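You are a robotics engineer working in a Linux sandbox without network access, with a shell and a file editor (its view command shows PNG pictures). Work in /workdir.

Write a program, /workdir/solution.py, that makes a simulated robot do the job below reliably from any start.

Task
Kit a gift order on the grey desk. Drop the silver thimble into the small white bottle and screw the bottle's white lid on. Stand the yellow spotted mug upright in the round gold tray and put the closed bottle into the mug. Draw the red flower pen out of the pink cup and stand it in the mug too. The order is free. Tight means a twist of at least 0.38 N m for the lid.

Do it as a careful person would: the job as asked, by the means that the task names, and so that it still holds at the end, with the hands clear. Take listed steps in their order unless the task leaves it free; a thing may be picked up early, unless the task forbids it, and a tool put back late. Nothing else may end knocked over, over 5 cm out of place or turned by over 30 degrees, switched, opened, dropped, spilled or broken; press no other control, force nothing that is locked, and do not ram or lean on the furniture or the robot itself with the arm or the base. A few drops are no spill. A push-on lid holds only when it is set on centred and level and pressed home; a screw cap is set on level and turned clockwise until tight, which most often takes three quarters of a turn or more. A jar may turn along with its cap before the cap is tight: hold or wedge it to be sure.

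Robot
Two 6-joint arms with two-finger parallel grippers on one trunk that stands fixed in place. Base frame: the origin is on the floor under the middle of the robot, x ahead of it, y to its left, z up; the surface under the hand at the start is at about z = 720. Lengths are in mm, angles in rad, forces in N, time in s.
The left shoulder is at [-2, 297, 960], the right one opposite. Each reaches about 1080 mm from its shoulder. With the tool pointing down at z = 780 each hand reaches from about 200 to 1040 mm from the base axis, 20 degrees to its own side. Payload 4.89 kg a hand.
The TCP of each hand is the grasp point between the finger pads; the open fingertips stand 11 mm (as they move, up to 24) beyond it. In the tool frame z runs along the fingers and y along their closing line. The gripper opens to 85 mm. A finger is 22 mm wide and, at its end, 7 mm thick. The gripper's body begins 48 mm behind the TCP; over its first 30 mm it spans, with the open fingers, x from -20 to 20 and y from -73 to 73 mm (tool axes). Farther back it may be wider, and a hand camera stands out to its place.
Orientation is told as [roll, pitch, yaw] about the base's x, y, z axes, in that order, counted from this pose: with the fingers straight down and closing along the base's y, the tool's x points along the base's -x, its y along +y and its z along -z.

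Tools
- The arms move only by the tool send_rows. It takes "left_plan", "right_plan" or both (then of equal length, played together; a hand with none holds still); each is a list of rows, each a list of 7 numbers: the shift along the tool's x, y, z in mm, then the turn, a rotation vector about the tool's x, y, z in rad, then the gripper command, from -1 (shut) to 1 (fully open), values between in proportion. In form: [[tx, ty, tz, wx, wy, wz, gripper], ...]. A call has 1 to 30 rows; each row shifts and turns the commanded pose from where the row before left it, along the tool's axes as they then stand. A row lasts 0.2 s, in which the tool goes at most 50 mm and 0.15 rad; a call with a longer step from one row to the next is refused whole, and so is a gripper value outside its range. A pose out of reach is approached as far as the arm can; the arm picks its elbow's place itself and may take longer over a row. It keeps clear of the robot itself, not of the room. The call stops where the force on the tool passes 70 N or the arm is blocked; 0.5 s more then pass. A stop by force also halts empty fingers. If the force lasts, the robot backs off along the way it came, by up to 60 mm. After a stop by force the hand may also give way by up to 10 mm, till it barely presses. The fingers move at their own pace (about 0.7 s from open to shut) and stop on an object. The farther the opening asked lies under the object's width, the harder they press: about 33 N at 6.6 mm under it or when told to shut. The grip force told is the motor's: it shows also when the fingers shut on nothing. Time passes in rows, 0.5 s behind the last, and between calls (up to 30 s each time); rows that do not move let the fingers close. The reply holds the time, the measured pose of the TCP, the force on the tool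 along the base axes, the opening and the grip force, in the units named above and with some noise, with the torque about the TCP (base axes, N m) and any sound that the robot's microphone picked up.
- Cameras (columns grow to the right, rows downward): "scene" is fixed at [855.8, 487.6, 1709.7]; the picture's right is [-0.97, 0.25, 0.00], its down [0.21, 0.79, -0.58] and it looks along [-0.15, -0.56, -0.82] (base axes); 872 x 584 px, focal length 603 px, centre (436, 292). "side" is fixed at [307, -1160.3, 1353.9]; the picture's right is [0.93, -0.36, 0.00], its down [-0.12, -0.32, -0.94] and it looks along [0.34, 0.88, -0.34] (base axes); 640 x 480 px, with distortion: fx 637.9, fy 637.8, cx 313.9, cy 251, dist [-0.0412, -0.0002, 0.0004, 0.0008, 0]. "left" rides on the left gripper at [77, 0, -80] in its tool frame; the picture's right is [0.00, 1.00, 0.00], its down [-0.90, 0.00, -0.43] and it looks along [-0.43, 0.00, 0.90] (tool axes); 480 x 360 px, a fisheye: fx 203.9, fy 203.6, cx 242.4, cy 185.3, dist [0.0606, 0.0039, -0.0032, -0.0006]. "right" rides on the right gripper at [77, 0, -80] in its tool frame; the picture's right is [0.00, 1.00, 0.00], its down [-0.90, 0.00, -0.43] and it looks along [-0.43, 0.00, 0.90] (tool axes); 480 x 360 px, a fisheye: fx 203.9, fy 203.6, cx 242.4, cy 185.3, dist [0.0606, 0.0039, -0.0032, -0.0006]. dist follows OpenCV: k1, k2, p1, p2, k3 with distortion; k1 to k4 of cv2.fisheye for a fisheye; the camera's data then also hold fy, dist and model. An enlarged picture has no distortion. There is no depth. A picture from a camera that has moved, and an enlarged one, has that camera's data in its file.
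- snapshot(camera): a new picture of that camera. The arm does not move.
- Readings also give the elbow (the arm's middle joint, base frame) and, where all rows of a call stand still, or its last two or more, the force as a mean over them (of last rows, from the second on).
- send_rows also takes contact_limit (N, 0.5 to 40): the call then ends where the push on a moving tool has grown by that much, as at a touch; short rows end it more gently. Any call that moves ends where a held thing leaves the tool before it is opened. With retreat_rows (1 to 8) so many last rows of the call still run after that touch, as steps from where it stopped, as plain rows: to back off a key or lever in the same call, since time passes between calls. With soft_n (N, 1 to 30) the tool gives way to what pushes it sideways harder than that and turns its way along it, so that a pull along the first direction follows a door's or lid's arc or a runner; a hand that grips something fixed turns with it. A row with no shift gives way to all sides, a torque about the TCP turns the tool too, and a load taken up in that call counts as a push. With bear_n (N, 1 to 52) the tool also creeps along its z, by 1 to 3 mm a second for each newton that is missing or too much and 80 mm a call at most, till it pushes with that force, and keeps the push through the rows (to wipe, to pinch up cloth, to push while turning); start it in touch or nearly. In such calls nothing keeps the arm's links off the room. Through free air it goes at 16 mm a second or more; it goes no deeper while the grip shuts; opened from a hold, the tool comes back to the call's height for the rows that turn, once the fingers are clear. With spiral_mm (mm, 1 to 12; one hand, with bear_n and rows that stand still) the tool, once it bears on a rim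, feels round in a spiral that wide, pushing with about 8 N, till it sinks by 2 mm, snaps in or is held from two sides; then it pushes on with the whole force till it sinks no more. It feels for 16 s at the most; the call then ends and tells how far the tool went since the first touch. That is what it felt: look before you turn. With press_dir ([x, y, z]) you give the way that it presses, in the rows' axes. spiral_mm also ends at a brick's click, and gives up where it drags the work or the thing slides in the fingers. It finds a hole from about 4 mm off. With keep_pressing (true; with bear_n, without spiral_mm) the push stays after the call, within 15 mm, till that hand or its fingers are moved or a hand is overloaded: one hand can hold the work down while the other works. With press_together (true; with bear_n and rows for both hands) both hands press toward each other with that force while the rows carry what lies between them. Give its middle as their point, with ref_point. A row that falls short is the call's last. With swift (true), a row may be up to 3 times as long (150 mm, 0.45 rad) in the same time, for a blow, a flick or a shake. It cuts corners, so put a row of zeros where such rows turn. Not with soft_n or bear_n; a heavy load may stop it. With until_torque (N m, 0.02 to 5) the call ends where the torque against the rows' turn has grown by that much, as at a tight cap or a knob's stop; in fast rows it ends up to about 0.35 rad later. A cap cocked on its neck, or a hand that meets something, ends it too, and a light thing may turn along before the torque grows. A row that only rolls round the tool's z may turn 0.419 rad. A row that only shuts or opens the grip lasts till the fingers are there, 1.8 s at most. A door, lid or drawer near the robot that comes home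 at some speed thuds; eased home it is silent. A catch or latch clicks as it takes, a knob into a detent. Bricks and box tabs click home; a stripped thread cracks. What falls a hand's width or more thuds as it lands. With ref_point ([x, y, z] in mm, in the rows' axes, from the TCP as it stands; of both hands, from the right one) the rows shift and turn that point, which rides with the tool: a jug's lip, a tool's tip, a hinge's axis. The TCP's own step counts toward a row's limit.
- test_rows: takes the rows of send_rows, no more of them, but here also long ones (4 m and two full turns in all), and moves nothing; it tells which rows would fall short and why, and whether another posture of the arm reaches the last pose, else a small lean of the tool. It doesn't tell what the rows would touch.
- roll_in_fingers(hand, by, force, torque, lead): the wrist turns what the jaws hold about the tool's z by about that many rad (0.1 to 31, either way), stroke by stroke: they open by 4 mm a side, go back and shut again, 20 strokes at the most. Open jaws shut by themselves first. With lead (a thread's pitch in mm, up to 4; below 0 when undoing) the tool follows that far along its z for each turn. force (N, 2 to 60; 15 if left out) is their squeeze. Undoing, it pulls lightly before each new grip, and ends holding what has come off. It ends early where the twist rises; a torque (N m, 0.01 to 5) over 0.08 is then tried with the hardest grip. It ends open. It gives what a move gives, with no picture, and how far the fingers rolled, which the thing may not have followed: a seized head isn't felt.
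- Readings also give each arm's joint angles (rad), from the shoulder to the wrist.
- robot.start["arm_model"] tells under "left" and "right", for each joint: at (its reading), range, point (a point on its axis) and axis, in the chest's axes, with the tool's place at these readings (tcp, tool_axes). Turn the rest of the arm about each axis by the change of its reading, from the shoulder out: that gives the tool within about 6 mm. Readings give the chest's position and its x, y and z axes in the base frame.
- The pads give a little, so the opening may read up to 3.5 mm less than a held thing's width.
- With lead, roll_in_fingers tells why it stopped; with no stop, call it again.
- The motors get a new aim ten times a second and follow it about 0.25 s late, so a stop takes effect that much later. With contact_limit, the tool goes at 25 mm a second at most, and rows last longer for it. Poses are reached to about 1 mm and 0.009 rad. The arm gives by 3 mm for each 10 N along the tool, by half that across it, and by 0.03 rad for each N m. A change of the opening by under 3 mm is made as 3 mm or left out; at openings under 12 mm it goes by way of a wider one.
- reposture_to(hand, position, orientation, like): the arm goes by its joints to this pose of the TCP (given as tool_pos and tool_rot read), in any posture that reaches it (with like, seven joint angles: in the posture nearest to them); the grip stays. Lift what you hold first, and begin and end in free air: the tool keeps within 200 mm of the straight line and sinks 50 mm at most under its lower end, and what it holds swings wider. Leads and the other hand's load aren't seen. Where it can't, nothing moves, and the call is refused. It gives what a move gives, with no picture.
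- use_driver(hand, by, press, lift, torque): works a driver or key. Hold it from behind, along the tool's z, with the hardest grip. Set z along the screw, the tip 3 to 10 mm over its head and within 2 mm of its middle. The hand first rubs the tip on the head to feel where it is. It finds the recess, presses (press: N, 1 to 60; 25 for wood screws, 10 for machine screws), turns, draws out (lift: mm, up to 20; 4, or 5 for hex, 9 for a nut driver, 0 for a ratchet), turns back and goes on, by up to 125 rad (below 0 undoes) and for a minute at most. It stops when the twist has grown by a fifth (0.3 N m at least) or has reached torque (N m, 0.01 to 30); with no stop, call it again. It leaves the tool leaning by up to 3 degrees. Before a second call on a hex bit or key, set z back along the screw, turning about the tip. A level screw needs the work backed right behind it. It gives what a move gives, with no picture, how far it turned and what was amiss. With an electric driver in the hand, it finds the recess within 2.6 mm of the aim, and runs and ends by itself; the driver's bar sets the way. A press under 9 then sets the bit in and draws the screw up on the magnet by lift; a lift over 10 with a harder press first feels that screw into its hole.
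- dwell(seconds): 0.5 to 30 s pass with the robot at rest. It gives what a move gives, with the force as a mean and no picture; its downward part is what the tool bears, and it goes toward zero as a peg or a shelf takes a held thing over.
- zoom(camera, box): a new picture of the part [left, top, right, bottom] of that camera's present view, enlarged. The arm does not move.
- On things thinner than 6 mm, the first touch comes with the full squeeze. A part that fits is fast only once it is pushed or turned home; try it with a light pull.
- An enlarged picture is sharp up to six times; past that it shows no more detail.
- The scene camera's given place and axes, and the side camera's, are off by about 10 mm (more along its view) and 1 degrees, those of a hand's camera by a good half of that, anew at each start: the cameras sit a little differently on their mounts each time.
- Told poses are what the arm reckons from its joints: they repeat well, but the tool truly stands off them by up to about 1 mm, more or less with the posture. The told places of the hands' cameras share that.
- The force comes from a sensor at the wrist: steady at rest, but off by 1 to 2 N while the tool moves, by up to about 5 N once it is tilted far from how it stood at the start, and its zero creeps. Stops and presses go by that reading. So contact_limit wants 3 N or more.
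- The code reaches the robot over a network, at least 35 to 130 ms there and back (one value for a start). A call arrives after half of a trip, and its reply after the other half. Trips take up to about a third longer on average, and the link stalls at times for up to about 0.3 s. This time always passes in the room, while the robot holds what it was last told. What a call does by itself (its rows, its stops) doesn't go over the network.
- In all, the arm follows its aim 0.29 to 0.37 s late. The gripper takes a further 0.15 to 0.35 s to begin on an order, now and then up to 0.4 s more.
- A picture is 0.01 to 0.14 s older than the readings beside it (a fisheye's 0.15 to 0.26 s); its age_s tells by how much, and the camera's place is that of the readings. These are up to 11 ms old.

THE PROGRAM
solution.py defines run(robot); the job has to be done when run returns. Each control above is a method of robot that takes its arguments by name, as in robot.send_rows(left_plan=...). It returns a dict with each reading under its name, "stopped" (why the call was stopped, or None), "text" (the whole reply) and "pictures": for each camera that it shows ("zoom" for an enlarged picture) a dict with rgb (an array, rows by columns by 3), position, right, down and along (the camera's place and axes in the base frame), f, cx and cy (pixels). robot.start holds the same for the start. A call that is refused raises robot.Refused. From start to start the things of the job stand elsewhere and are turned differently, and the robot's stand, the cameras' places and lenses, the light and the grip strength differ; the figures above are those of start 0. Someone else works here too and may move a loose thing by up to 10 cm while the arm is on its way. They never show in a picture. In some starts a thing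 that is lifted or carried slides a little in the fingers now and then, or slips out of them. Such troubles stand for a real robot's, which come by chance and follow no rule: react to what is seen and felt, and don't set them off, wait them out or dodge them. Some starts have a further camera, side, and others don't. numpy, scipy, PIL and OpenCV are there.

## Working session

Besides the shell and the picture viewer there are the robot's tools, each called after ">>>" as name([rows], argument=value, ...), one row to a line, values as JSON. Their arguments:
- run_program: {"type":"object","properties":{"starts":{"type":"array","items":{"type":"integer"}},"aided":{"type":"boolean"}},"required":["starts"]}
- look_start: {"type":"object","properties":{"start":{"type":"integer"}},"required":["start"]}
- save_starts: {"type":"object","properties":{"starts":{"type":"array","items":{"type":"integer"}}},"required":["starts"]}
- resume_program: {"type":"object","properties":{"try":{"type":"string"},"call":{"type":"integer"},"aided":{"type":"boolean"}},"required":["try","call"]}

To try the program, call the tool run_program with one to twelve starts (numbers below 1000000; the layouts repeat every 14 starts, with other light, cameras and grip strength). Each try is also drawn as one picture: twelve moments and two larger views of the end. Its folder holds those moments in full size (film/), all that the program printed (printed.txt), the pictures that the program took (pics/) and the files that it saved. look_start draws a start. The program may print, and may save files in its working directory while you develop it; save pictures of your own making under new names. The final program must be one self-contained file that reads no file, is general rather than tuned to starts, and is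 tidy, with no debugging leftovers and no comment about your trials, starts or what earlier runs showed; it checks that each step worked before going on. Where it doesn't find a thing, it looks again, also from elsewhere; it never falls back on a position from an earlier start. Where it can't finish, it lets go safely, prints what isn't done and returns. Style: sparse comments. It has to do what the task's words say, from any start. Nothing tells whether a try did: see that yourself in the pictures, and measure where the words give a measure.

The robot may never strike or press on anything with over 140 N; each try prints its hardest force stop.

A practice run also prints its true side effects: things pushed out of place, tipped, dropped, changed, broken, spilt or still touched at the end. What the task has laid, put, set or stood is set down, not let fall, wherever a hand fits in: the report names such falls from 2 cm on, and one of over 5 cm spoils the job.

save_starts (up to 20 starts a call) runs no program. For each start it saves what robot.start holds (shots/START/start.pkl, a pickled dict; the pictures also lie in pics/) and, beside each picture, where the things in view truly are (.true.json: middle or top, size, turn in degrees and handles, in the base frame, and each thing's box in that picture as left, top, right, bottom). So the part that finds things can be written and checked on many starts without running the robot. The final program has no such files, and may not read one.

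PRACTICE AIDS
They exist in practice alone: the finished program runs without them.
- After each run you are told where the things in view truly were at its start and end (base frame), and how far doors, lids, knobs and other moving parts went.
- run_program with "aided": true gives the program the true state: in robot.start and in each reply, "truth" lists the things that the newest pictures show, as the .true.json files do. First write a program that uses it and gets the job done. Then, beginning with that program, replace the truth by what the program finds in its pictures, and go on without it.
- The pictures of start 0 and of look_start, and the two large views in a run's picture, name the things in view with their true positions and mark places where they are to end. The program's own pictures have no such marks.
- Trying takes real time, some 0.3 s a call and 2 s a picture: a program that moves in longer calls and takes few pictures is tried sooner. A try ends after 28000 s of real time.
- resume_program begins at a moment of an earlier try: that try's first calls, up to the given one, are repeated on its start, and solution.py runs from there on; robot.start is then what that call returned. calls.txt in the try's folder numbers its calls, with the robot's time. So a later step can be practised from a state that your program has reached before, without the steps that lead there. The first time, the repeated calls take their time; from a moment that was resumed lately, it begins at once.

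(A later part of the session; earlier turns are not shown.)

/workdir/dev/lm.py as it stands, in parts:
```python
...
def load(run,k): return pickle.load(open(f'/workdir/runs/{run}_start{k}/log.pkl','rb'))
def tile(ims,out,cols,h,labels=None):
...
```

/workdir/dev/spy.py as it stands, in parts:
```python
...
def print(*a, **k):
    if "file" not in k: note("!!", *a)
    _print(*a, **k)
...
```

>>> run_program(starts=[90,91,92,93,94,95,96,97,98,99,100,101])

```text
start 90: the program ran to its end; ended at 697 s after 462 calls; force stops 0; side effects: none; picture: runs/063_start90/film.png
truly, at the start (base frame, mm): thimble middle [785.0, -141.0, 751.0], turned 17.0 degrees; calcium bottle middle [513.0, -129.0, 775.0], turned -93.0 degrees; mug middle [895.0, -258.0, 795.0], turned -45.0 degrees; coin dish middle [928.0, 74.0, 752.0], turned -133.0 degrees; flower pen middle [874.0, -458.0, 830.0], turned -22.0 degrees; scanner lid middle [577.0, -637.0, 880.0], turned to -0.0 degrees (shut 0.0, open 65.0); printer ink door middle [456.0, -569.0, 813.0], turned to -0.0 degrees (shut 0.0, open 85.0); ink cartridge middle [488.0, -601.0, 804.0], turned -135.0 degrees; printer middle [548.0, -661.0, 854.0], turned -135.0 degrees; printer power key middle [374.0, -730.0, 872.0], slid to -0.0 (shut 0.0, open 2.0); printer copy key middle [398.0, -754.0, 872.0], slid to -0.0 (shut 0.0, open 2.0); memo pad middle [767.0, -342.0, 758.0], turned -33.0 degrees; printer scan key middle [423.0, -779.0, 872.0], slid to -0.0 (shut 0.0, open 2.0); memo pad middle [764.0, -339.0, 746.0], turned -45.0 degrees
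truly, at the end (base frame, mm): thimble middle [933.0, 74.0, 765.0], turned 20.0 degrees; calcium bottle middle [929.0, 78.0, 785.0], turned -88.0 degrees; mug middle [943.0, 65.0, 801.0], turned -36.0 degrees; coin dish middle [928.0, 74.0, 752.0], turned -133.0 degrees; flower pen middle [950.0, 55.0, 839.0], turned -112.0 degrees; printer ink door middle [456.0, -569.0, 813.0], turned to -0.0 degrees (shut 0.0, open 85.0); scanner lid middle [577.0, -637.0, 880.0], turned to -0.0 degrees (shut 0.0, open 65.0); ink cartridge middle [488.0, -601.0, 804.0], turned -135.0 degrees; printer power key middle [374.0, -730.0, 872.0], slid to -0.0 (shut 0.0, open 2.0); printer middle [548.0, -661.0, 854.0], turned -135.0 degrees; printer copy key middle [398.0, -754.0, 872.0], slid to -0.0 (shut 0.0, open 2.0); memo pad middle [767.0, -342.0, 758.0], turned -33.0 degrees; memo pad middle [764.0, -339.0, 746.0], turned -45.0 degrees; printer scan key middle [423.0, -779.0, 872.0], slid to -0.0 (shut 0.0, open 2.0)
truly, parts that move: scanner lid turns from 0 (shut) to 65 (open) degrees: -0 at the start, -0 to -0 on the way, -0 at the end; printer ink door turns from 0 (shut) to 85 (open) degrees: -0 at the start, -0 to -0 on the way, -0 at the end; printer power key slides from 0 (shut) to 2 (open) mm: -0 at the start, -0 to -0 on the way, -0 at the end; printer copy key slides from 0 (shut) to 2 (open) mm: -0 at the start, -0 to -0 on the way, -0 at the end; printer scan key slides from 0 (shut) to 2 (open) mm: -0 at the start, -0 to -0 on the way, -0 at the end; monitor power key slides from 0 (shut) to 2 (open) mm: -0 at the start, -0 to -0 on the way, -0 at the end; top desk drawer slides from 0 (shut) to 336 (open) mm: 0 at the start, 0 to 0 on the way, 0 at the end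; keyboard tray slides from 0 (shut) to 250 (open) mm: 0 at the start, 0 to 0 on the way, 0 at the end
Trouble: the pen slipped out of the right hand.
Trouble: the mug slid in the fingers or met something.
The gift order is kitted.

start 91: the program ran to its end; ended at 670 s after 436 calls; force stops 0; side effects: none; picture: runs/063_start91/film.png
truly, at the start (base frame, mm): thimble middle [750.0, -218.0, 751.0], turned -69.0 degrees; calcium bottle middle [745.0, -135.0, 775.0], turned 169.0 degrees; mug middle [895.0, -258.0, 795.0], turned -45.0 degrees; coin dish middle [931.0, 107.0, 752.0], turned 129.0 degrees; flower pen middle [874.0, -458.0, 830.0], turned -22.0 degrees; printer ink door middle [456.0, -569.0, 813.0], turned to -0.0 degrees (shut 0.0, open 85.0); scanner lid middle [577.0, -637.0, 880.0], turned to -0.0 degrees (shut 0.0, open 65.0); ink cartridge middle [488.0, -601.0, 804.0], turned -135.0 degrees; printer middle [548.0, -661.0, 854.0], turned -135.0 degrees; printer power key middle [374.0, -730.0, 872.0], slid to -0.0 (shut 0.0, open 2.0); printer copy key middle [398.0, -754.0, 872.0], slid to -0.0 (shut 0.0, open 2.0); printer scan key middle [423.0, -779.0, 872.0], slid to -0.0 (shut 0.0, open 2.0); memo pad middle [767.0, -342.0, 758.0], turned -33.0 degrees; memo pad middle [764.0, -339.0, 746.0], turned -45.0 degrees
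truly, at the end (base frame, mm): thimble middle [927.0, 117.0, 765.0], turned -98.0 degrees; calcium bottle middle [930.0, 113.0, 785.0], turned 154.0 degrees; mug middle [941.0, 98.0, 801.0], turned -48.0 degrees; coin dish middle [931.0, 107.0, 752.0], turned 129.0 degrees; flower pen middle [947.0, 90.0, 839.0], turned 56.0 degrees; printer ink door middle [456.0, -569.0, 813.0], turned to -0.0 degrees (shut 0.0, open 85.0); scanner lid middle [577.0, -637.0, 880.0], turned to -0.0 degrees (shut 0.0, open 65.0); ink cartridge middle [488.0, -601.0, 804.0], turned -135.0 degrees; printer power key middle [374.0, -730.0, 872.0], slid to -0.0 (shut 0.0, open 2.0); printer middle [548.0, -661.0, 854.0], turned -135.0 degrees; printer copy key middle [398.0, -754.0, 872.0], slid to -0.0 (shut 0.0, open 2.0); memo pad middle [767.0, -342.0, 758.0], turned -33.0 degrees; memo pad middle [764.0, -339.0, 746.0], turned -45.0 degrees; printer scan key middle [423.0, -779.0, 872.0], slid to -0.0 (shut 0.0, open 2.0)
truly, parts that move: printer ink door turns from 0 (shut) to 85 (open) degrees: -0 at the start, -0 to -0 on the way, -0 at the end; scanner lid turns from 0 (shut) to 65 (open) degrees: -0 at the start, -0 to -0 on the way, -0 at the end; printer power key slides from 0 (shut) to 2 (open) mm: -0 at the start, -0 to -0 on the way, -0 at the end; printer copy key slides from 0 (shut) to 2 (open) mm: -0 at the start, -0 to -0 on the way, -0 at the end; printer scan key slides from 0 (shut) to 2 (open) mm: -0 at the start, -0 to -0 on the way, -0 at the end; monitor power key slides from 0 (shut) to 2 (open) mm: -0 at the start, -0 to -0 on the way, -0 at the end; top desk drawer slides from 0 (shut) to 336 (open) mm: 0 at the start, 0 to 0 on the way, 0 at the end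; keyboard tray slides from 0 (shut) to 250 (open) mm: 0 at the start, 0 to 0 on the way, 0 at the end
Trouble: the right hand came to bear on something.
Trouble: the right hand came to bear on something.
Trouble: the right hand came to bear on something.
Trouble: the right hand came to bear on something.
Trouble: the right hand came to bear on something.
The gift order is kitted.

start 92: the program ran to its end; ended at 643 s after 433 calls; force stops 0; side effects: none; picture: runs/063_start92/film.png
truly, at the start (base frame, mm): thimble middle [562.0, -165.0, 751.0], turned 91.0 degrees; calcium bottle middle [670.0, -273.0, 775.0], turned 85.0 degrees; mug middle [860.0, -294.0, 795.0], turned -45.0 degrees; coin dish middle [870.0, 31.0, 752.0], turned 138.0 degrees; flower pen middle [838.0, -494.0, 830.0], turned -22.0 degrees; lid middle [672.0, -106.0, 747.0], turned -45.0 degrees; printer ink door middle [421.0, -604.0, 813.0], turned to -0.0 degrees (shut 0.0, open 85.0); scanner lid middle [542.0, -672.0, 880.0], turned to -0.0 degrees (shut 0.0, open 65.0)
truly, at the end (base frame, mm): thimble middle [863.0, 39.0, 765.0], turned 48.0 degrees; calcium bottle middle [869.0, 37.0, 785.0], turned 79.0 degrees; mug middle [878.0, 21.0, 801.0], turned -51.0 degrees; coin dish middle [870.0, 31.0, 752.0], turned 138.0 degrees; flower pen middle [882.0, 9.0, 839.0], turned 52.0 degrees; printer ink door middle [421.0, -604.0, 813.0], turned to -0.0 degrees (shut 0.0, open 85.0); scanner lid middle [542.0, -672.0, 880.0], turned to -0.0 degrees (shut 0.0, open 65.0); ink cartridge middle [453.0, -636.0, 804.0], turned -135.0 degrees; memo pad middle [731.0, -377.0, 758.0], turned -33.0 degrees; memo pad middle [728.0, -374.0, 746.0], turned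 -45.0 degrees; printer middle [513.0, -696.0, 854.0], turned -135.0 degrees; printer power key middle [338.0, -765.0, 872.0], slid to -0.0 (shut 0.0, open 2.0)
truly, parts that move: printer ink door turns from 0 (shut) to 85 (open) degrees: -0 at the start, -0 to -0 on the way, -0 at the end; scanner lid turns from 0 (shut) to 65 (open) degrees: -0 at the start, -0 to -0 on the way, -0 at the end; monitor power key slides from 0 (shut) to 2 (open) mm: -0 at the start, -0 to -0 on the way, -0 at the end; printer power key slides from 0 (shut) to 2 (open) mm: -0 at the start, -0 to -0 on the way, -0 at the end; keyboard tray slides from 0 (shut) to 250 (open) mm: 0 at the start, 0 to 0 on the way, 0 at the end; top desk drawer slides from 0 (shut) to 336 (open) mm: 0 at the start, 0 to 0 on the way, 0 at the end
Trouble: the mug slid in the fingers or met something.
The gift order is kitted.

start 93: the program ran to its end; ended at 562 s after 358 calls; force stops 0; side effects: none; picture: runs/063_start93/film.png
truly, at the start (base frame, mm): thimble middle [692.0, -307.0, 751.0], turned 67.0 degrees; calcium bottle middle [771.0, -210.0, 775.0], turned -136.0 degrees; mug middle [869.0, -292.0, 795.0], turned -40.0 degrees; coin dish middle [880.0, -25.0, 752.0], turned 92.0 degrees; flower pen middle [909.0, -494.0, 830.0], turned -22.0 degrees; scanner lid middle [612.0, -672.0, 880.0], turned to -0.0 degrees (shut 0.0, open 65.0); printer ink door middle [491.0, -604.0, 813.0], turned to -0.0 degrees (shut 0.0, open 85.0); ink cartridge middle [523.0, -636.0, 804.0], turned -135.0 degrees; printer middle [583.0, -696.0, 854.0], turned -135.0 degrees; lid middle [742.0, -106.0, 747.0], turned -45.0 degrees; memo pad middle [802.0, -378.0, 758.0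], turned -33.0 degrees
truly, at the end (base frame, mm): thimble middle [881.0, -19.0, 765.0], turned 51.0 degrees; calcium bottle middle [881.0, -19.0, 785.0], turned -143.0 degrees; mug middle [892.0, -32.0, 801.0], turned -38.0 degrees; coin dish middle [880.0, -25.0, 752.0], turned 92.0 degrees; flower pen middle [899.0, -43.0, 839.0], turned 65.0 degrees; printer ink door middle [491.0, -604.0, 813.0], turned to -0.0 degrees (shut 0.0, open 85.0); ink cartridge middle [523.0, -636.0, 804.0], turned -135.0 degrees; scanner lid middle [612.0, -672.0, 880.0], turned to -0.0 degrees (shut 0.0, open 65.0); printer power key middle [409.0, -765.0, 872.0], slid to -0.0 (shut 0.0, open 2.0); printer middle [583.0, -696.0, 854.0], turned -135.0 degrees; printer copy key middle [433.0, -790.0, 872.0], slid to -0.0 (shut 0.0, open 2.0); memo pad middle [802.0, -378.0, 758.0], turned -33.0 degrees
truly, parts that move: scanner lid turns from 0 (shut) to 65 (open) degrees: -0 at the start, -0 to -0 on the way, -0 at the end; printer ink door turns from 0 (shut) to 85 (open) degrees: -0 at the start, -0 to -0 on the way, -0 at the end; monitor power key slides from 0 (shut) to 2 (open) mm: -0 at the start, -0 to -0 on the way, -0 at the end; printer power key slides from 0 (shut) to 2 (open) mm: -0 at the start, -0 to -0 on the way, -0 at the end; printer copy key slides from 0 (shut) to 2 (open) mm: -0 at the start, -0 to -0 on the way, -0 at the end; top desk drawer slides from 0 (shut) to 336 (open) mm: 0 at the start, 0 to 0 on the way, 0 at the end; keyboard tray slides from 0 (shut) to 250 (open) mm: 0 at the start, 0 to 0 on the way, 0 at the end
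The gift order is kitted.

start 94: the program ran to its end; ended at 589 s after 378 calls; force stops 0; side effects: none; picture: runs/063_start94/film.png
truly, at the start (base frame, mm): thimble middle [644.0, -57.0, 751.0], turned 26.0 degrees; calcium bottle middle [661.0, -164.0, 775.0], turned 2.0 degrees; mug middle [931.0, -223.0, 795.0], turned -45.0 degrees; coin dish middle [864.0, 97.0, 752.0], turned -149.0 degrees; flower pen middle [909.0, -423.0, 830.0], turned -22.0 degrees; printer ink door middle [491.0, -533.0, 813.0], turned to -0.0 degrees (shut 0.0, open 85.0); scanner lid middle [612.0, -601.0, 880.0], turned to -0.0 degrees (shut 0.0, open 65.0); ink cartridge middle [523.0, -565.0, 804.0], turned -135.0 degrees
truly, at the end (base frame, mm): thimble middle [864.0, 110.0, 765.0], turned 40.0 degrees; calcium bottle middle [864.0, 103.0, 785.0], turned 2.0 degrees; mug middle [872.0, 88.0, 801.0], turned -48.0 degrees; coin dish middle [864.0, 97.0, 752.0], turned -149.0 degrees; flower pen middle [877.0, 75.0, 839.0], turned 76.0 degrees; printer ink door middle [491.0, -533.0, 813.0], turned to -0.0 degrees (shut 0.0, open 85.0); scanner lid middle [612.0, -601.0, 880.0], turned to -0.0 degrees (shut 0.0, open 65.0); ink cartridge middle [523.0, -565.0, 804.0], turned -135.0 degrees; printer power key middle [409.0, -694.0, 872.0], slid to -0.0 (shut 0.0, open 2.0); printer copy key middle [434.0, -719.0, 872.0], slid to -0.0 (shut 0.0, open 2.0); printer middle [583.0, -625.0, 854.0], turned -135.0 degrees; printer scan key middle [459.0, -744.0, 872.0], slid to -0.0 (shut 0.0, open 2.0)
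truly, parts that move: printer ink door turns from 0 (shut) to 85 (open) degrees: -0 at the start, -0 to -0 on the way, -0 at the end; scanner lid turns from 0 (shut) to 65 (open) degrees: -0 at the start, -0 to -0 on the way, -0 at the end; monitor power key slides from 0 (shut) to 2 (open) mm: -0 at the start, -0 to -0 on the way, -0 at the end; printer power key slides from 0 (shut) to 2 (open) mm: -0 at the start, -0 to -0 on the way, -0 at the end; printer copy key slides from 0 (shut) to 2 (open) mm: -0 at the start, -0 to -0 on the way, -0 at the end; printer scan key slides from 0 (shut) to 2 (open) mm: -0 at the start, -0 to -0 on the way, -0 at the end; top desk drawer slides from 0 (shut) to 336 (open) mm: 0 at the start, 0 to 0 on the way, 0 at the end; keyboard tray slides from 0 (shut) to 250 (open) mm: 0 at the start, 0 to 0 on the way, 0 at the end
The gift order is kitted.

start 95: the program ran to its end; ended at 584 s after 367 calls; force stops 0; side effects: none; picture: runs/063_start95/film.png
truly, at the start (base frame, mm): thimble middle [617.0, -74.0, 751.0], turned 22.0 degrees; calcium bottle middle [748.0, -139.0, 775.0], turned -130.0 degrees; mug middle [899.0, -241.0, 795.0], turned -41.0 degrees; coin dish middle [911.0, 4.0, 752.0], turned -85.0 degrees; flower pen middle [944.0, -459.0, 830.0], turned -22.0 degrees; scanner lid middle [648.0, -637.0, 880.0], turned to -0.0 degrees (shut 0.0, open 65.0); printer ink door middle [526.0, -569.0, 813.0], turned to -0.0 degrees (shut 0.0, open 85.0); ink cartridge middle [559.0, -601.0, 804.0], turned -135.0 degrees; printer middle [618.0, -661.0, 854.0], turned -135.0 degrees; memo pad middle [837.0, -342.0, 758.0], turned -33.0 degrees; memo pad middle [834.0, -339.0, 746.0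], turned -45.0 degrees; printer power key middle [444.0, -730.0, 872.0], slid to -0.0 (shut 0.0, open 2.0); printer copy key middle [469.0, -754.0, 872.0], slid to -0.0 (shut 0.0, open 2.0); pen cup middle [973.0, -464.0, 795.0], turned -45.0 degrees; printer scan key middle [494.0, -779.0, 872.0], slid to -0.0 (shut 0.0, open 2.0)
truly, at the end (base frame, mm): thimble middle [915.0, 3.0, 765.0], turned -13.0 degrees; calcium bottle middle [910.0, 8.0, 785.0], turned -131.0 degrees; mug middle [922.0, -6.0, 801.0], turned -41.0 degrees; coin dish middle [911.0, 4.0, 752.0], turned -85.0 degrees; flower pen middle [929.0, -16.0, 839.0], turned 62.0 degrees; printer ink door middle [526.0, -569.0, 813.0], turned to -0.0 degrees (shut 0.0, open 85.0); ink cartridge middle [559.0, -601.0, 804.0], turned -135.0 degrees; scanner lid middle [648.0, -637.0, 880.0], turned to -0.0 degrees (shut 0.0, open 65.0); printer power key middle [444.0, -730.0, 872.0], slid to -0.0 (shut 0.0, open 2.0); printer copy key middle [469.0, -754.0, 872.0], slid to -0.0 (shut 0.0, open 2.0); printer middle [618.0, -661.0, 854.0], turned -135.0 degrees; printer scan key middle [494.0, -779.0, 872.0], slid to -0.0 (shut 0.0, open 2.0)
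truly, parts that move: scanner lid turns from 0 (shut) to 65 (open) degrees: -0 at the start, -0 to -0 on the way, -0 at the end; printer ink door turns from 0 (shut) to 85 (open) degrees: -0 at the start, -0 to -0 on the way, -0 at the end; printer power key slides from 0 (shut) to 2 (open) mm: -0 at the start, -0 to -0 on the way, -0 at the end; printer copy key slides from 0 (shut) to 2 (open) mm: -0 at the start, -0 to -0 on the way, -0 at the end; printer scan key slides from 0 (shut) to 2 (open) mm: -0 at the start, -0 to -0 on the way, -0 at the end; keyboard space key slides from 0 (shut) to 2 (open) mm: -0 at the start, -0 to -0 on the way, -0 at the end; monitor power key slides from 0 (shut) to 2 (open) mm: -0 at the start, -0 to -0 on the way, -0 at the end; top desk drawer slides from 0 (shut) to 336 (open) mm: 0 at the start, 0 to 0 on the way, 0 at the end
The gift order is kitted.

start 96: the program ran to its end; ended at 612 s after 369 calls; force stops 0; side effects: none; picture: runs/063_start96/film.png
truly, at the start (base frame, mm): thimble middle [503.0, -122.0, 751.0], turned 80.0 degrees; calcium bottle middle [772.0, -216.0, 775.0], turned -58.0 degrees; mug middle [895.0, -259.0, 795.0], turned -45.0 degrees; coin dish middle [900.0, 110.0, 752.0], turned -171.0 degrees; flower pen middle [873.0, -459.0, 830.0], turned -22.0 degrees; scanner lid middle [577.0, -637.0, 880.0], turned to -0.0 degrees (shut 0.0, open 65.0); printer ink door middle [456.0, -569.0, 813.0], turned to -0.0 degrees (shut 0.0, open 85.0); ink cartridge middle [488.0, -601.0, 804.0], turned -135.0 degrees; printer middle [548.0, -661.0, 854.0], turned -135.0 degrees; printer power key middle [373.0, -730.0, 872.0], slid to -0.0 (shut 0.0, open 2.0); printer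 copy key middle [398.0, -754.0, 872.0], slid to -0.0 (shut 0.0, open 2.0); printer scan key middle [423.0, -779.0, 872.0], slid to -0.0 (shut 0.0, open 2.0); memo pad middle [767.0, -342.0, 758.0], turned -33.0 degrees; lid middle [707.0, -71.0, 747.0], turned -45.0 degrees; memo pad middle [764.0, -339.0, 746.0], turned -45.0 degrees
truly, at the end (base frame, mm): thimble middle [904.0, 120.0, 765.0], turned 76.0 degrees; calcium bottle middle [900.0, 117.0, 785.0], turned -68.0 degrees; mug middle [911.0, 101.0, 801.0], turned -46.0 degrees; coin dish middle [900.0, 110.0, 752.0], turned -171.0 degrees; flower pen middle [918.0, 94.0, 838.0], turned 58.0 degrees; printer ink door middle [456.0, -569.0, 813.0], turned to -0.0 degrees (shut 0.0, open 85.0); scanner lid middle [577.0, -637.0, 880.0], turned to -0.0 degrees (shut 0.0, open 65.0); ink cartridge middle [488.0, -601.0, 804.0], turned -135.0 degrees; printer power key middle [373.0, -730.0, 872.0], slid to -0.0 (shut 0.0, open 2.0); printer middle [548.0, -661.0, 854.0], turned -135.0 degrees; printer copy key middle [398.0, -754.0, 872.0], slid to -0.0 (shut 0.0, open 2.0); memo pad middle [767.0, -342.0, 758.0], turned -33.0 degrees; memo pad middle [764.0, -339.0, 746.0], turned -45.0 degrees; printer scan key middle [423.0, -779.0, 872.0], slid to -0.0 (shut 0.0, open 2.0)
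truly, parts that move: scanner lid turns from 0 (shut) to 65 (open) degrees: -0 at the start, -0 to -0 on the way, -0 at the end; printer ink door turns from 0 (shut) to 85 (open) degrees: -0 at the start, -0 to -0 on the way, -0 at the end; printer power key slides from 0 (shut) to 2 (open) mm: -0 at the start, -0 to -0 on the way, -0 at the end; printer copy key slides from 0 (shut) to 2 (open) mm: -0 at the start, -0 to -0 on the way, -0 at the end; printer scan key slides from 0 (shut) to 2 (open) mm: -0 at the start, -0 to -0 on the way, -0 at the end; monitor power key slides from 0 (shut) to 2 (open) mm: -0 at the start, -0 to -0 on the way, -0 at the end; top desk drawer slides from 0 (shut) to 336 (open) mm: 0 at the start, 0 to 0 on the way, 0 at the end; keyboard tray slides from 0 (shut) to 250 (open) mm: 0 at the start, 0 to 0 on the way, 0 at the end
The gift order is kitted.

start 97: the program ran to its end; ended at 570 s after 384 calls; force stops 0; side effects: none; picture: runs/063_start97/film.png
truly, at the start (base frame, mm): thimble middle [510.0, -196.0, 751.0], turned -18.0 degrees; calcium bottle middle [603.0, -316.0, 775.0], turned -32.0 degrees; mug middle [860.0, -294.0, 795.0], turned -45.0 degrees; coin dish middle [792.0, -31.0, 752.0], turned -88.0 degrees; flower pen middle [838.0, -494.0, 830.0], turned -22.0 degrees; scanner lid middle [542.0, -672.0, 880.0], turned to -0.0 degrees (shut 0.0, open 65.0); printer ink door middle [421.0, -604.0, 813.0], turned to -0.0 degrees (shut 0.0, open 85.0); ink cartridge middle [453.0, -636.0, 804.0], turned -135.0 degrees
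truly, at the end (base frame, mm): thimble middle [792.0, -30.0, 765.0], turned 16.0 degrees; calcium bottle middle [794.0, -26.0, 785.0], turned -33.0 degrees; mug middle [803.0, -41.0, 801.0], turned -48.0 degrees; coin dish middle [792.0, -31.0, 752.0], turned -88.0 degrees; flower pen middle [809.0, -51.0, 839.0], turned 67.0 degrees; printer ink door middle [421.0, -604.0, 813.0], turned to -0.0 degrees (shut 0.0, open 85.0); scanner lid middle [542.0, -672.0, 880.0], turned to -0.0 degrees (shut 0.0, open 65.0); ink cartridge middle [453.0, -636.0, 804.0], turned -135.0 degrees; memo pad middle [731.0, -377.0, 758.0], turned -33.0 degrees; memo pad middle [728.0, -374.0, 746.0], turned -45.0 degrees; printer middle [513.0, -696.0, 854.0], turned -135.0 degrees; printer power key middle [338.0, -765.0, 872.0], slid to -0.0 (shut 0.0, open 2.0)
truly, parts that move: scanner lid turns from 0 (shut) to 65 (open) degrees: -0 at the start, -0 to -0 on the way, -0 at the end; printer ink door turns from 0 (shut) to 85 (open) degrees: -0 at the start, -0 to -0 on the way, -0 at the end; printer power key slides from 0 (shut) to 2 (open) mm: -0 at the start, -0 to -0 on the way, -0 at the end; keyboard tray slides from 0 (shut) to 250 (open) mm: 0 at the start, 0 to 0 on the way, 0 at the end; monitor power key slides from 0 (shut) to 2 (open) mm: -0 at the start, -0 to -0 on the way, -0 at the end; top desk drawer slides from 0 (shut) to 336 (open) mm: 0 at the start, 0 to 0 on the way, 0 at the end
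The gift order is kitted.

start 98: the program ran to its end; ended at 572 s after 364 calls; force stops 0; side effects: none; picture: runs/063_start98/film.png
truly, at the start (base frame, mm): thimble middle [581.0, -145.0, 751.0], turned -90.0 degrees; calcium bottle middle [673.0, -156.0, 775.0], turned 147.0 degrees; mug middle [931.0, -223.0, 795.0], turned -45.0 degrees; coin dish middle [988.0, 181.0, 752.0], turned 110.0 degrees; flower pen middle [909.0, -423.0, 830.0], turned -22.0 degrees; scanner lid middle [612.0, -601.0, 880.0], turned to -0.0 degrees (shut 0.0, open 65.0); printer ink door middle [491.0, -533.0, 813.0], turned to -0.0 degrees (shut 0.0, open 85.0); ink cartridge middle [523.0, -565.0, 804.0], turned -135.0 degrees; printer middle [583.0, -625.0, 854.0], turned -135.0 degrees; printer power key middle [409.0, -694.0, 872.0], slid to -0.0 (shut 0.0, open 2.0); printer copy key middle [434.0, -719.0, 872.0], slid to -0.0 (shut 0.0, open 2.0); printer scan key middle [459.0, -744.0, 872.0], slid to -0.0 (shut 0.0, open 2.0); memo pad middle [802.0, -307.0, 758.0], turned -33.0 degrees; memo pad middle [799.0, -304.0, 746.0], turned -45.0 degrees; lid middle [742.0, -35.0, 747.0], turned -45.0 degrees; pen cup middle [938.0, -428.0, 795.0], turned -45.0 degrees
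truly, at the end (base frame, mm): thimble middle [987.0, 185.0, 765.0], turned -105.0 degrees; calcium bottle middle [988.0, 188.0, 785.0], turned 148.0 degrees; mug middle [997.0, 171.0, 801.0], turned -47.0 degrees; coin dish middle [988.0, 181.0, 752.0], turned 110.0 degrees; flower pen middle [1004.0, 164.0, 838.0], turned 66.0 degrees; printer ink door middle [491.0, -533.0, 813.0], turned to -0.0 degrees (shut 0.0, open 85.0); scanner lid middle [612.0, -601.0, 880.0], turned to -0.0 degrees (shut 0.0, open 65.0); ink cartridge middle [523.0, -565.0, 804.0], turned -135.0 degrees; printer power key middle [409.0, -694.0, 872.0], slid to -0.0 (shut 0.0, open 2.0); printer copy key middle [434.0, -719.0, 872.0], slid to -0.0 (shut 0.0, open 2.0); printer middle [583.0, -625.0, 854.0], turned -135.0 degrees; printer scan key middle [459.0, -744.0, 872.0], slid to -0.0 (shut 0.0, open 2.0)
truly, parts that move: scanner lid turns from 0 (shut) to 65 (open) degrees: -0 at the start, -0 to -0 on the way, -0 at the end; printer ink door turns from 0 (shut) to 85 (open) degrees: -0 at the start, -0 to -0 on the way, -0 at the end; printer power key slides from 0 (shut) to 2 (open) mm: -0 at the start, -0 to -0 on the way, -0 at the end; printer copy key slides from 0 (shut) to 2 (open) mm: -0 at the start, -0 to -0 on the way, -0 at the end; printer scan key slides from 0 (shut) to 2 (open) mm: -0 at the start, -0 to -0 on the way, -0 at the end; monitor power key slides from 0 (shut) to 2 (open) mm: -0 at the start, -0 to -0 on the way, -0 at the end; top desk drawer slides from 0 (shut) to 336 (open) mm: 0 at the start, 0 to 0 on the way, 0 at the end; keyboard tray slides from 0 (shut) to 250 (open) mm: 0 at the start, 0 to 0 on the way, 0 at the end
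The gift order is kitted.

start 99: the program ran to its end; ended at 572 s after 363 calls; force stops 0; side effects: none; picture: runs/063_start99/film.png
truly, at the start (base frame, mm): thimble middle [686.0, -120.0, 751.0], turned 125.0 degrees; calcium bottle middle [755.0, -285.0, 775.0], turned 50.0 degrees; mug middle [931.0, -294.0, 795.0], turned -45.0 degrees; coin dish middle [897.0, 50.0, 752.0], turned 73.0 degrees; flower pen middle [909.0, -494.0, 830.0], turned -22.0 degrees; printer ink door middle [491.0, -604.0, 813.0], turned to -0.0 degrees (shut 0.0, open 85.0); scanner lid middle [612.0, -672.0, 880.0], turned to -0.0 degrees (shut 0.0, open 65.0); ink cartridge middle [524.0, -636.0, 804.0], turned -135.0 degrees; memo pad middle [802.0, -377.0, 758.0], turned -33.0 degrees
truly, at the end (base frame, mm): thimble middle [895.0, 49.0, 765.0], turned 123.0 degrees; calcium bottle middle [898.0, 55.0, 785.0], turned 51.0 degrees; mug middle [910.0, 41.0, 801.0], turned -42.0 degrees; coin dish middle [897.0, 50.0, 752.0], turned 73.0 degrees; flower pen middle [916.0, 31.0, 839.0], turned 56.0 degrees; printer ink door middle [491.0, -604.0, 813.0], turned to -0.0 degrees (shut 0.0, open 85.0); ink cartridge middle [524.0, -636.0, 804.0], turned -135.0 degrees; scanner lid middle [612.0, -672.0, 880.0], turned to -0.0 degrees (shut 0.0, open 65.0); printer power key middle [409.0, -765.0, 872.0], slid to -0.0 (shut 0.0, open 2.0); printer middle [583.0, -696.0, 854.0], turned -135.0 degrees; printer copy key middle [434.0, -790.0, 872.0], slid to -0.0 (shut 0.0, open 2.0); memo pad middle [802.0, -377.0, 758.0], turned -33.0 degrees
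truly, parts that move: printer ink door turns from 0 (shut) to 85 (open) degrees: -0 at the start, -0 to -0 on the way, -0 at the end; scanner lid turns from 0 (shut) to 65 (open) degrees: -0 at the start, -0 to -0 on the way, -0 at the end; monitor power key slides from 0 (shut) to 2 (open) mm: -0 at the start, -0 to -0 on the way, -0 at the end; printer power key slides from 0 (shut) to 2 (open) mm: -0 at the start, -0 to -0 on the way, -0 at the end; printer copy key slides from 0 (shut) to 2 (open) mm: -0 at the start, -0 to -0 on the way, -0 at the end; top desk drawer slides from 0 (shut) to 336 (open) mm: 0 at the start, 0 to 0 on the way, 0 at the end; keyboard tray slides from 0 (shut) to 250 (open) mm: 0 at the start, 0 to 0 on the way, 0 at the end
The gift order is kitted.

start 100: the program ran to its end; ended at 622 s after 401 calls; force stops 0; side effects: none; picture: runs/063_start100/film.png
truly, at the start (base frame, mm): thimble middle [612.0, -105.0, 751.0], turned 69.0 degrees; calcium bottle middle [630.0, -168.0, 775.0], turned 120.0 degrees; mug middle [895.0, -259.0, 795.0], turned -45.0 degrees; coin dish middle [869.0, 103.0, 752.0], turned 153.0 degrees; flower pen middle [873.0, -459.0, 830.0], turned -22.0 degrees; scanner lid middle [577.0, -637.0, 880.0], turned to -0.0 degrees (shut 0.0, open 65.0); memo pad middle [767.0, -342.0, 758.0], turned -33.0 degrees; printer ink door middle [456.0, -569.0, 813.0], turned to -0.0 degrees (shut 0.0, open 85.0); memo pad middle [764.0, -339.0, 746.0], turned -45.0 degrees; pen cup middle [902.0, -464.0, 795.0], turned -45.0 degrees
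truly, at the end (base frame, mm): thimble middle [863.0, 108.0, 765.0], turned 154.0 degrees; calcium bottle middle [868.0, 110.0, 785.0], turned 113.0 degrees; mug middle [879.0, 94.0, 801.0], turned -47.0 degrees; coin dish middle [869.0, 103.0, 752.0], turned 153.0 degrees; flower pen middle [886.0, 86.0, 838.0], turned 56.0 degrees; printer ink door middle [456.0, -569.0, 813.0], turned to -0.0 degrees (shut 0.0, open 85.0); scanner lid middle [577.0, -637.0, 880.0], turned to -0.0 degrees (shut 0.0, open 65.0); ink cartridge middle [488.0, -601.0, 804.0], turned -135.0 degrees; printer power key middle [373.0, -730.0, 872.0], slid to -0.0 (shut 0.0, open 2.0); printer middle [548.0, -661.0, 854.0], turned -135.0 degrees; printer copy key middle [398.0, -754.0, 872.0], slid to -0.0 (shut 0.0, open 2.0); memo pad middle [767.0, -342.0, 758.0], turned -33.0 degrees; memo pad middle [764.0, -339.0, 746.0], turned -45.0 degrees; printer scan key middle [423.0, -779.0, 872.0], slid to -0.0 (shut 0.0, open 2.0)
truly, parts that move: scanner lid turns from 0 (shut) to 65 (open) degrees: -0 at the start, -0 to -0 on the way, -0 at the end; printer ink door turns from 0 (shut) to 85 (open) degrees: -0 at the start, -0 to -0 on the way, -0 at the end; keyboard enter key slides from 0 (shut) to 2 (open) mm: -0 at the start, -0 to -0 on the way, -0 at the end; monitor power key slides from 0 (shut) to 2 (open) mm: -0 at the start, -0 to -0 on the way, -0 at the end; keyboard space key slides from 0 (shut) to 2 (open) mm: -0 at the start, -0 to -0 on the way, -0 at the end; printer power key slides from 0 (shut) to 2 (open) mm: -0 at the start, -0 to -0 on the way, -0 at the end; printer copy key slides from 0 (shut) to 2 (open) mm: -0 at the start, -0 to -0 on the way, -0 at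 the end; printer scan key slides from 0 (shut) to 2 (open) mm: -0 at the start, -0 to -0 on the way, -0 at the end
The gift order is kitted.

start 101: the program ran to its end; ended at 694 s after 459 calls; force stops 0; side effects: none; picture: runs/063_start101/film.png
truly, at the start (base frame, mm): thimble middle [558.0, -167.0, 751.0], turned 45.0 degrees; calcium bottle middle [776.0, -147.0, 775.0], turned 136.0 degrees; mug middle [833.0, -243.0, 795.0], turned 133.0 degrees; coin dish middle [905.0, 106.0, 752.0], turned -165.0 degrees; flower pen middle [874.0, -458.0, 830.0], turned -22.0 degrees; scanner lid middle [577.0, -637.0, 880.0], turned to -0.0 degrees (shut 0.0, open 65.0); printer ink door middle [456.0, -569.0, 813.0], turned to -0.0 degrees (shut 0.0, open 85.0); ink cartridge middle [488.0, -601.0, 804.0], turned -135.0 degrees; printer middle [548.0, -661.0, 854.0], turned -135.0 degrees
truly, at the end (base frame, mm): thimble middle [912.0, 115.0, 765.0], turned 49.0 degrees; calcium bottle middle [905.0, 114.0, 785.0], turned 136.0 degrees; mug middle [893.0, 121.0, 801.0], turned 131.0 degrees; coin dish middle [905.0, 106.0, 752.0], turned -165.0 degrees; flower pen middle [920.0, 88.0, 839.0], turned 38.0 degrees; printer ink door middle [456.0, -569.0, 813.0], turned to -0.0 degrees (shut 0.0, open 85.0); scanner lid middle [577.0, -637.0, 880.0], turned to -0.0 degrees (shut 0.0, open 65.0); ink cartridge middle [488.0, -601.0, 804.0], turned -135.0 degrees; printer power key middle [374.0, -730.0, 872.0], slid to -0.0 (shut 0.0, open 2.0); printer middle [548.0, -661.0, 854.0], turned -135.0 degrees; printer copy key middle [398.0, -754.0, 872.0], slid to -0.0 (shut 0.0, open 2.0); memo pad middle [767.0, -342.0,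 758.0], turned -33.0 degrees; memo pad middle [764.0, -339.0, 746.0], turned -45.0 degrees; printer scan key middle [423.0, -779.0, 872.0], slid to -0.0 (shut 0.0, open 2.0)
truly, parts that move: scanner lid turns from 0 (shut) to 65 (open) degrees: -0 at the start, -0 to -0 on the way, -0 at the end; printer ink door turns from 0 (shut) to 85 (open) degrees: -0 at the start, -0 to -0 on the way, -0 at the end; monitor power key slides from 0 (shut) to 2 (open) mm: -0 at the start, -0 to -0 on the way, -0 at the end; printer power key slides from 0 (shut) to 2 (open) mm: -0 at the start, -0 to -0 on the way, -0 at the end; printer copy key slides from 0 (shut) to 2 (open) mm: -0 at the start, -0 to -0 on the way, -0 at the end; printer scan key slides from 0 (shut) to 2 (open) mm: -0 at the start, -0 to -0 on the way, -0 at the end; top desk drawer slides from 0 (shut) to 336 (open) mm: 0 at the start, 0 to 0 on the way, 0 at the end; keyboard tray slides from 0 (shut) to 250 (open) mm: 0 at the start, 0 to 0 on the way, 0 at the end
Trouble: the thimble slipped out of the right hand.
Trouble: the closed bottle slipped out of the right hand.
The gift order is kitted.
```

```bash
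cd /workdir/dev; python3 - <<'E'
import glob,lm,numpy as np,cv2
from PIL import Image
rd=lambda p:np.array(Image.open(p).convert('RGB'))
ims=[];labs=[]
for s in range(90,102):
    p=sorted(glob.glob(f'/workdir/runs/063_start{s}/pics/*.png'))
    ims.append(rd(p[-1]));labs.append(str(s))
lm.tile(ims,'/workdir/dev/ends_v4.png',6,200,labs)
p=sorted(glob.glob('/workdir/runs/063_start91/pics/*.png'));print(len(p));p=p[22:]
lm.tile([cv2.resize(rd(q),(140,140),interpolation=cv2.INTER_AREA) for q in p],'/workdir/dev/seq91.png',11,140,[q.split('/')[-1][:3] for q in p])
E
```

```text
79
```

View /workdir/dev/ends_v4.png

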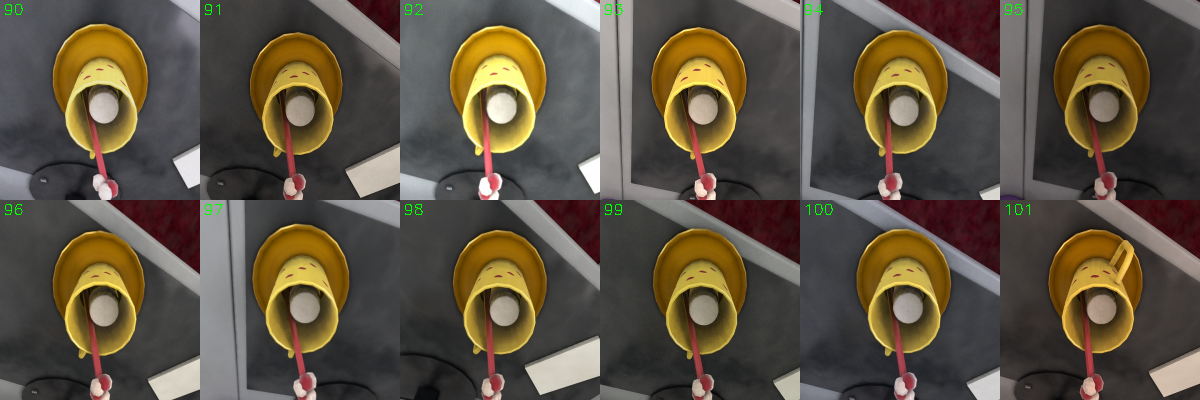

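View /workdir/dev/seq91.png

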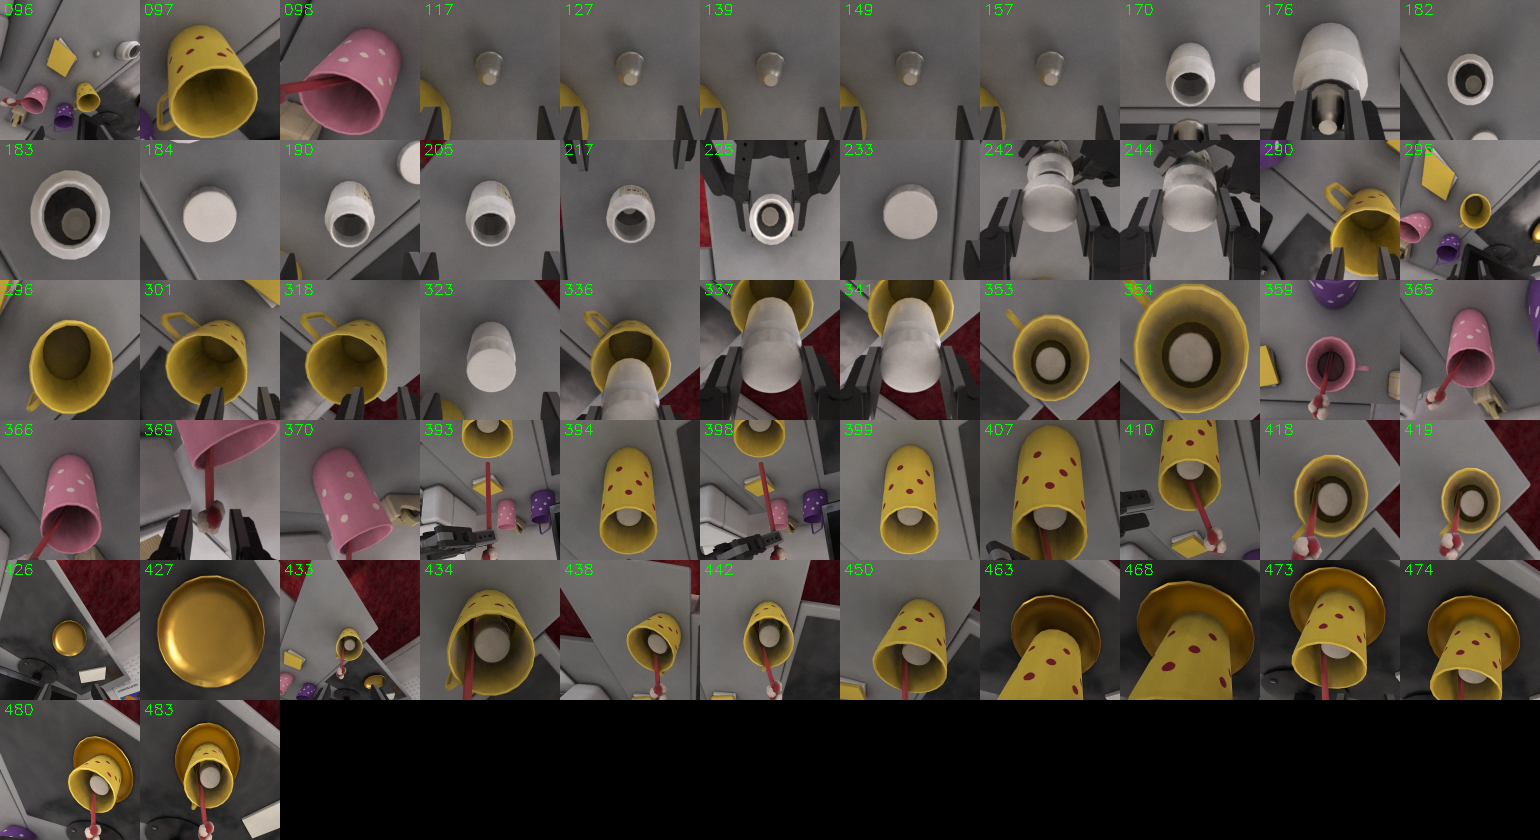

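```bash
cd /workdir/runs/063_start91; ls film | tr '\n' ' '; echo; sed -n 78,150p calls.txt | awk '{printf "%s:%s:%s ", $1,$2,substr($4,1,2)}'; echo; python3 - <<'E'
import json,glob,numpy as np,sys
sys.path.insert(0,'/workdir/dev');import lm
from PIL import Image
for d,lo,hi in(('063_start91',90,171),('060_start77',90,125)):
  for p in sorted(glob.glob(f'/workdir/runs/{d}/pics/*.json')):
    n=p.split('/')[-1]
    if lo<=int(n[:3])<hi and 'true' not in n:
        j=json.load(open(p));print(d[-2:],n[:8],np.round(j['position']),np.round(j['right'],2))
rd=lambda p:np.array(Image.open(p).convert('RGB'))
f=sorted(glob.glob('film/*.png'))[3:7]
lm.tile([rd(q) for q in f],'/workdir/dev/f91.png',2,400,[q[5:] for q in f])
E
```

```text
00_0s.png 01_23s.png 02_62s.png 03_89s.png 04_126s.png 05_157s.png 06_217s.png 07_269s.png 08_374s.png 09_465s.png 10_605s.png 11_670s.png 
78:114.6:zo 79:114.9:zo 80:115.3:zo 81:116.9:se 82:119.6:se 83:120.9:se 84:122.2:se 85:123.5:se 86:124.8:se 87:125.9:se 88:127.8:se 89:129.2:se 90:130.1:se 91:131.6:se 92:132.9:se 93:134.2:se 94:135.5:se 95:136.8:se 96:136.9:zo 97:138.3:se 98:139.4:se 99:141.3:se 100:142.6:se 101:143.9:se 102:144.8:se 103:146.4:se 104:147.7:se 105:147.8:zo 106:149.2:se 107:150.3:se 108:152.2:se 109:153.5:se 110:154.8:se 111:155.7:se 112:157.3:se 113:158.6:se 114:159.9:se 115:159.9:zo 116:161.4:se 117:162.5:se 118:164.5:se 119:165.8:se 120:167.1:se 121:168.0:se 122:169.5:se 123:170.8:se 124:170.9:zo 125:172.3:se 126:173.5:se 127:175.4:se 128:176.3:se 129:177.8:se 130:179.1:se 131:179.2:zo 132:180.7:se 133:182.0:se 134:184.7:se 135:186.8:se 136:189.2:se 137:190.5:se 138:191.8:se 139:193.7:se 140:195.0:se 141:196.3:se 142:196.4:zo 143:198.3:se 144:199.6:se 145:200.9:se 146:202.2:se 147:204.3:se 148:204.4:zo 149:205.6:se 150:207.3:se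 
91 090_zoom [ 620. -170. 1079.] [-0.  1.  0.]
91 091_zoom [ 620. -170. 1079.] [-0.  1.  0.]
91 096_zoom [ 730. -310. 1064.] [0. 1. 0.]
91 097_zoom [ 730. -310. 1064.] [0. 1. 0.]
91 098_zoom [ 730. -310. 1064.] [0. 1. 0.]
91 117_zoom [ 697. -272.  906.] [-0.72  0.7  -0.  ]
91 127_zoom [ 697. -273.  907.] [-0.72  0.7  -0.  ]
91 139_zoom [ 698. -273.  907.] [-0.72  0.69 -0.  ]
91 149_zoom [ 697. -272.  907.] [-0.71  0.7  -0.01]
91 157_zoom [ 697. -273.  906.] [-0.71  0.7  -0.  ]
91 170_zoom [ 690. -188.  982.] [-0.71  0.7  -0.01]
77 091_righ [ 620. -170. 1080.] [ 0.  1. -0.]
77 095_zoom [ 621. -170. 1080.] [ 0.  1. -0.]
77 096_zoom [ 621. -170. 1080.] [ 0.  1. -0.]
77 097_zoom [ 621. -170. 1080.] [ 0.  1. -0.]
77 102_zoom [ 730. -310. 1065.] [0. 1. 0.]
77 103_zoom [ 730. -310. 1065.] [0. 1. 0.]
77 104_zoom [ 730. -310. 1065.] [0. 1. 0.]
77 110_zoom [ 697. -273.  907.] [-0.72  0.69  0.  ]
77 119_zoom [ 690. -189.  982.] [-0.71  0.7   0.  ]
```

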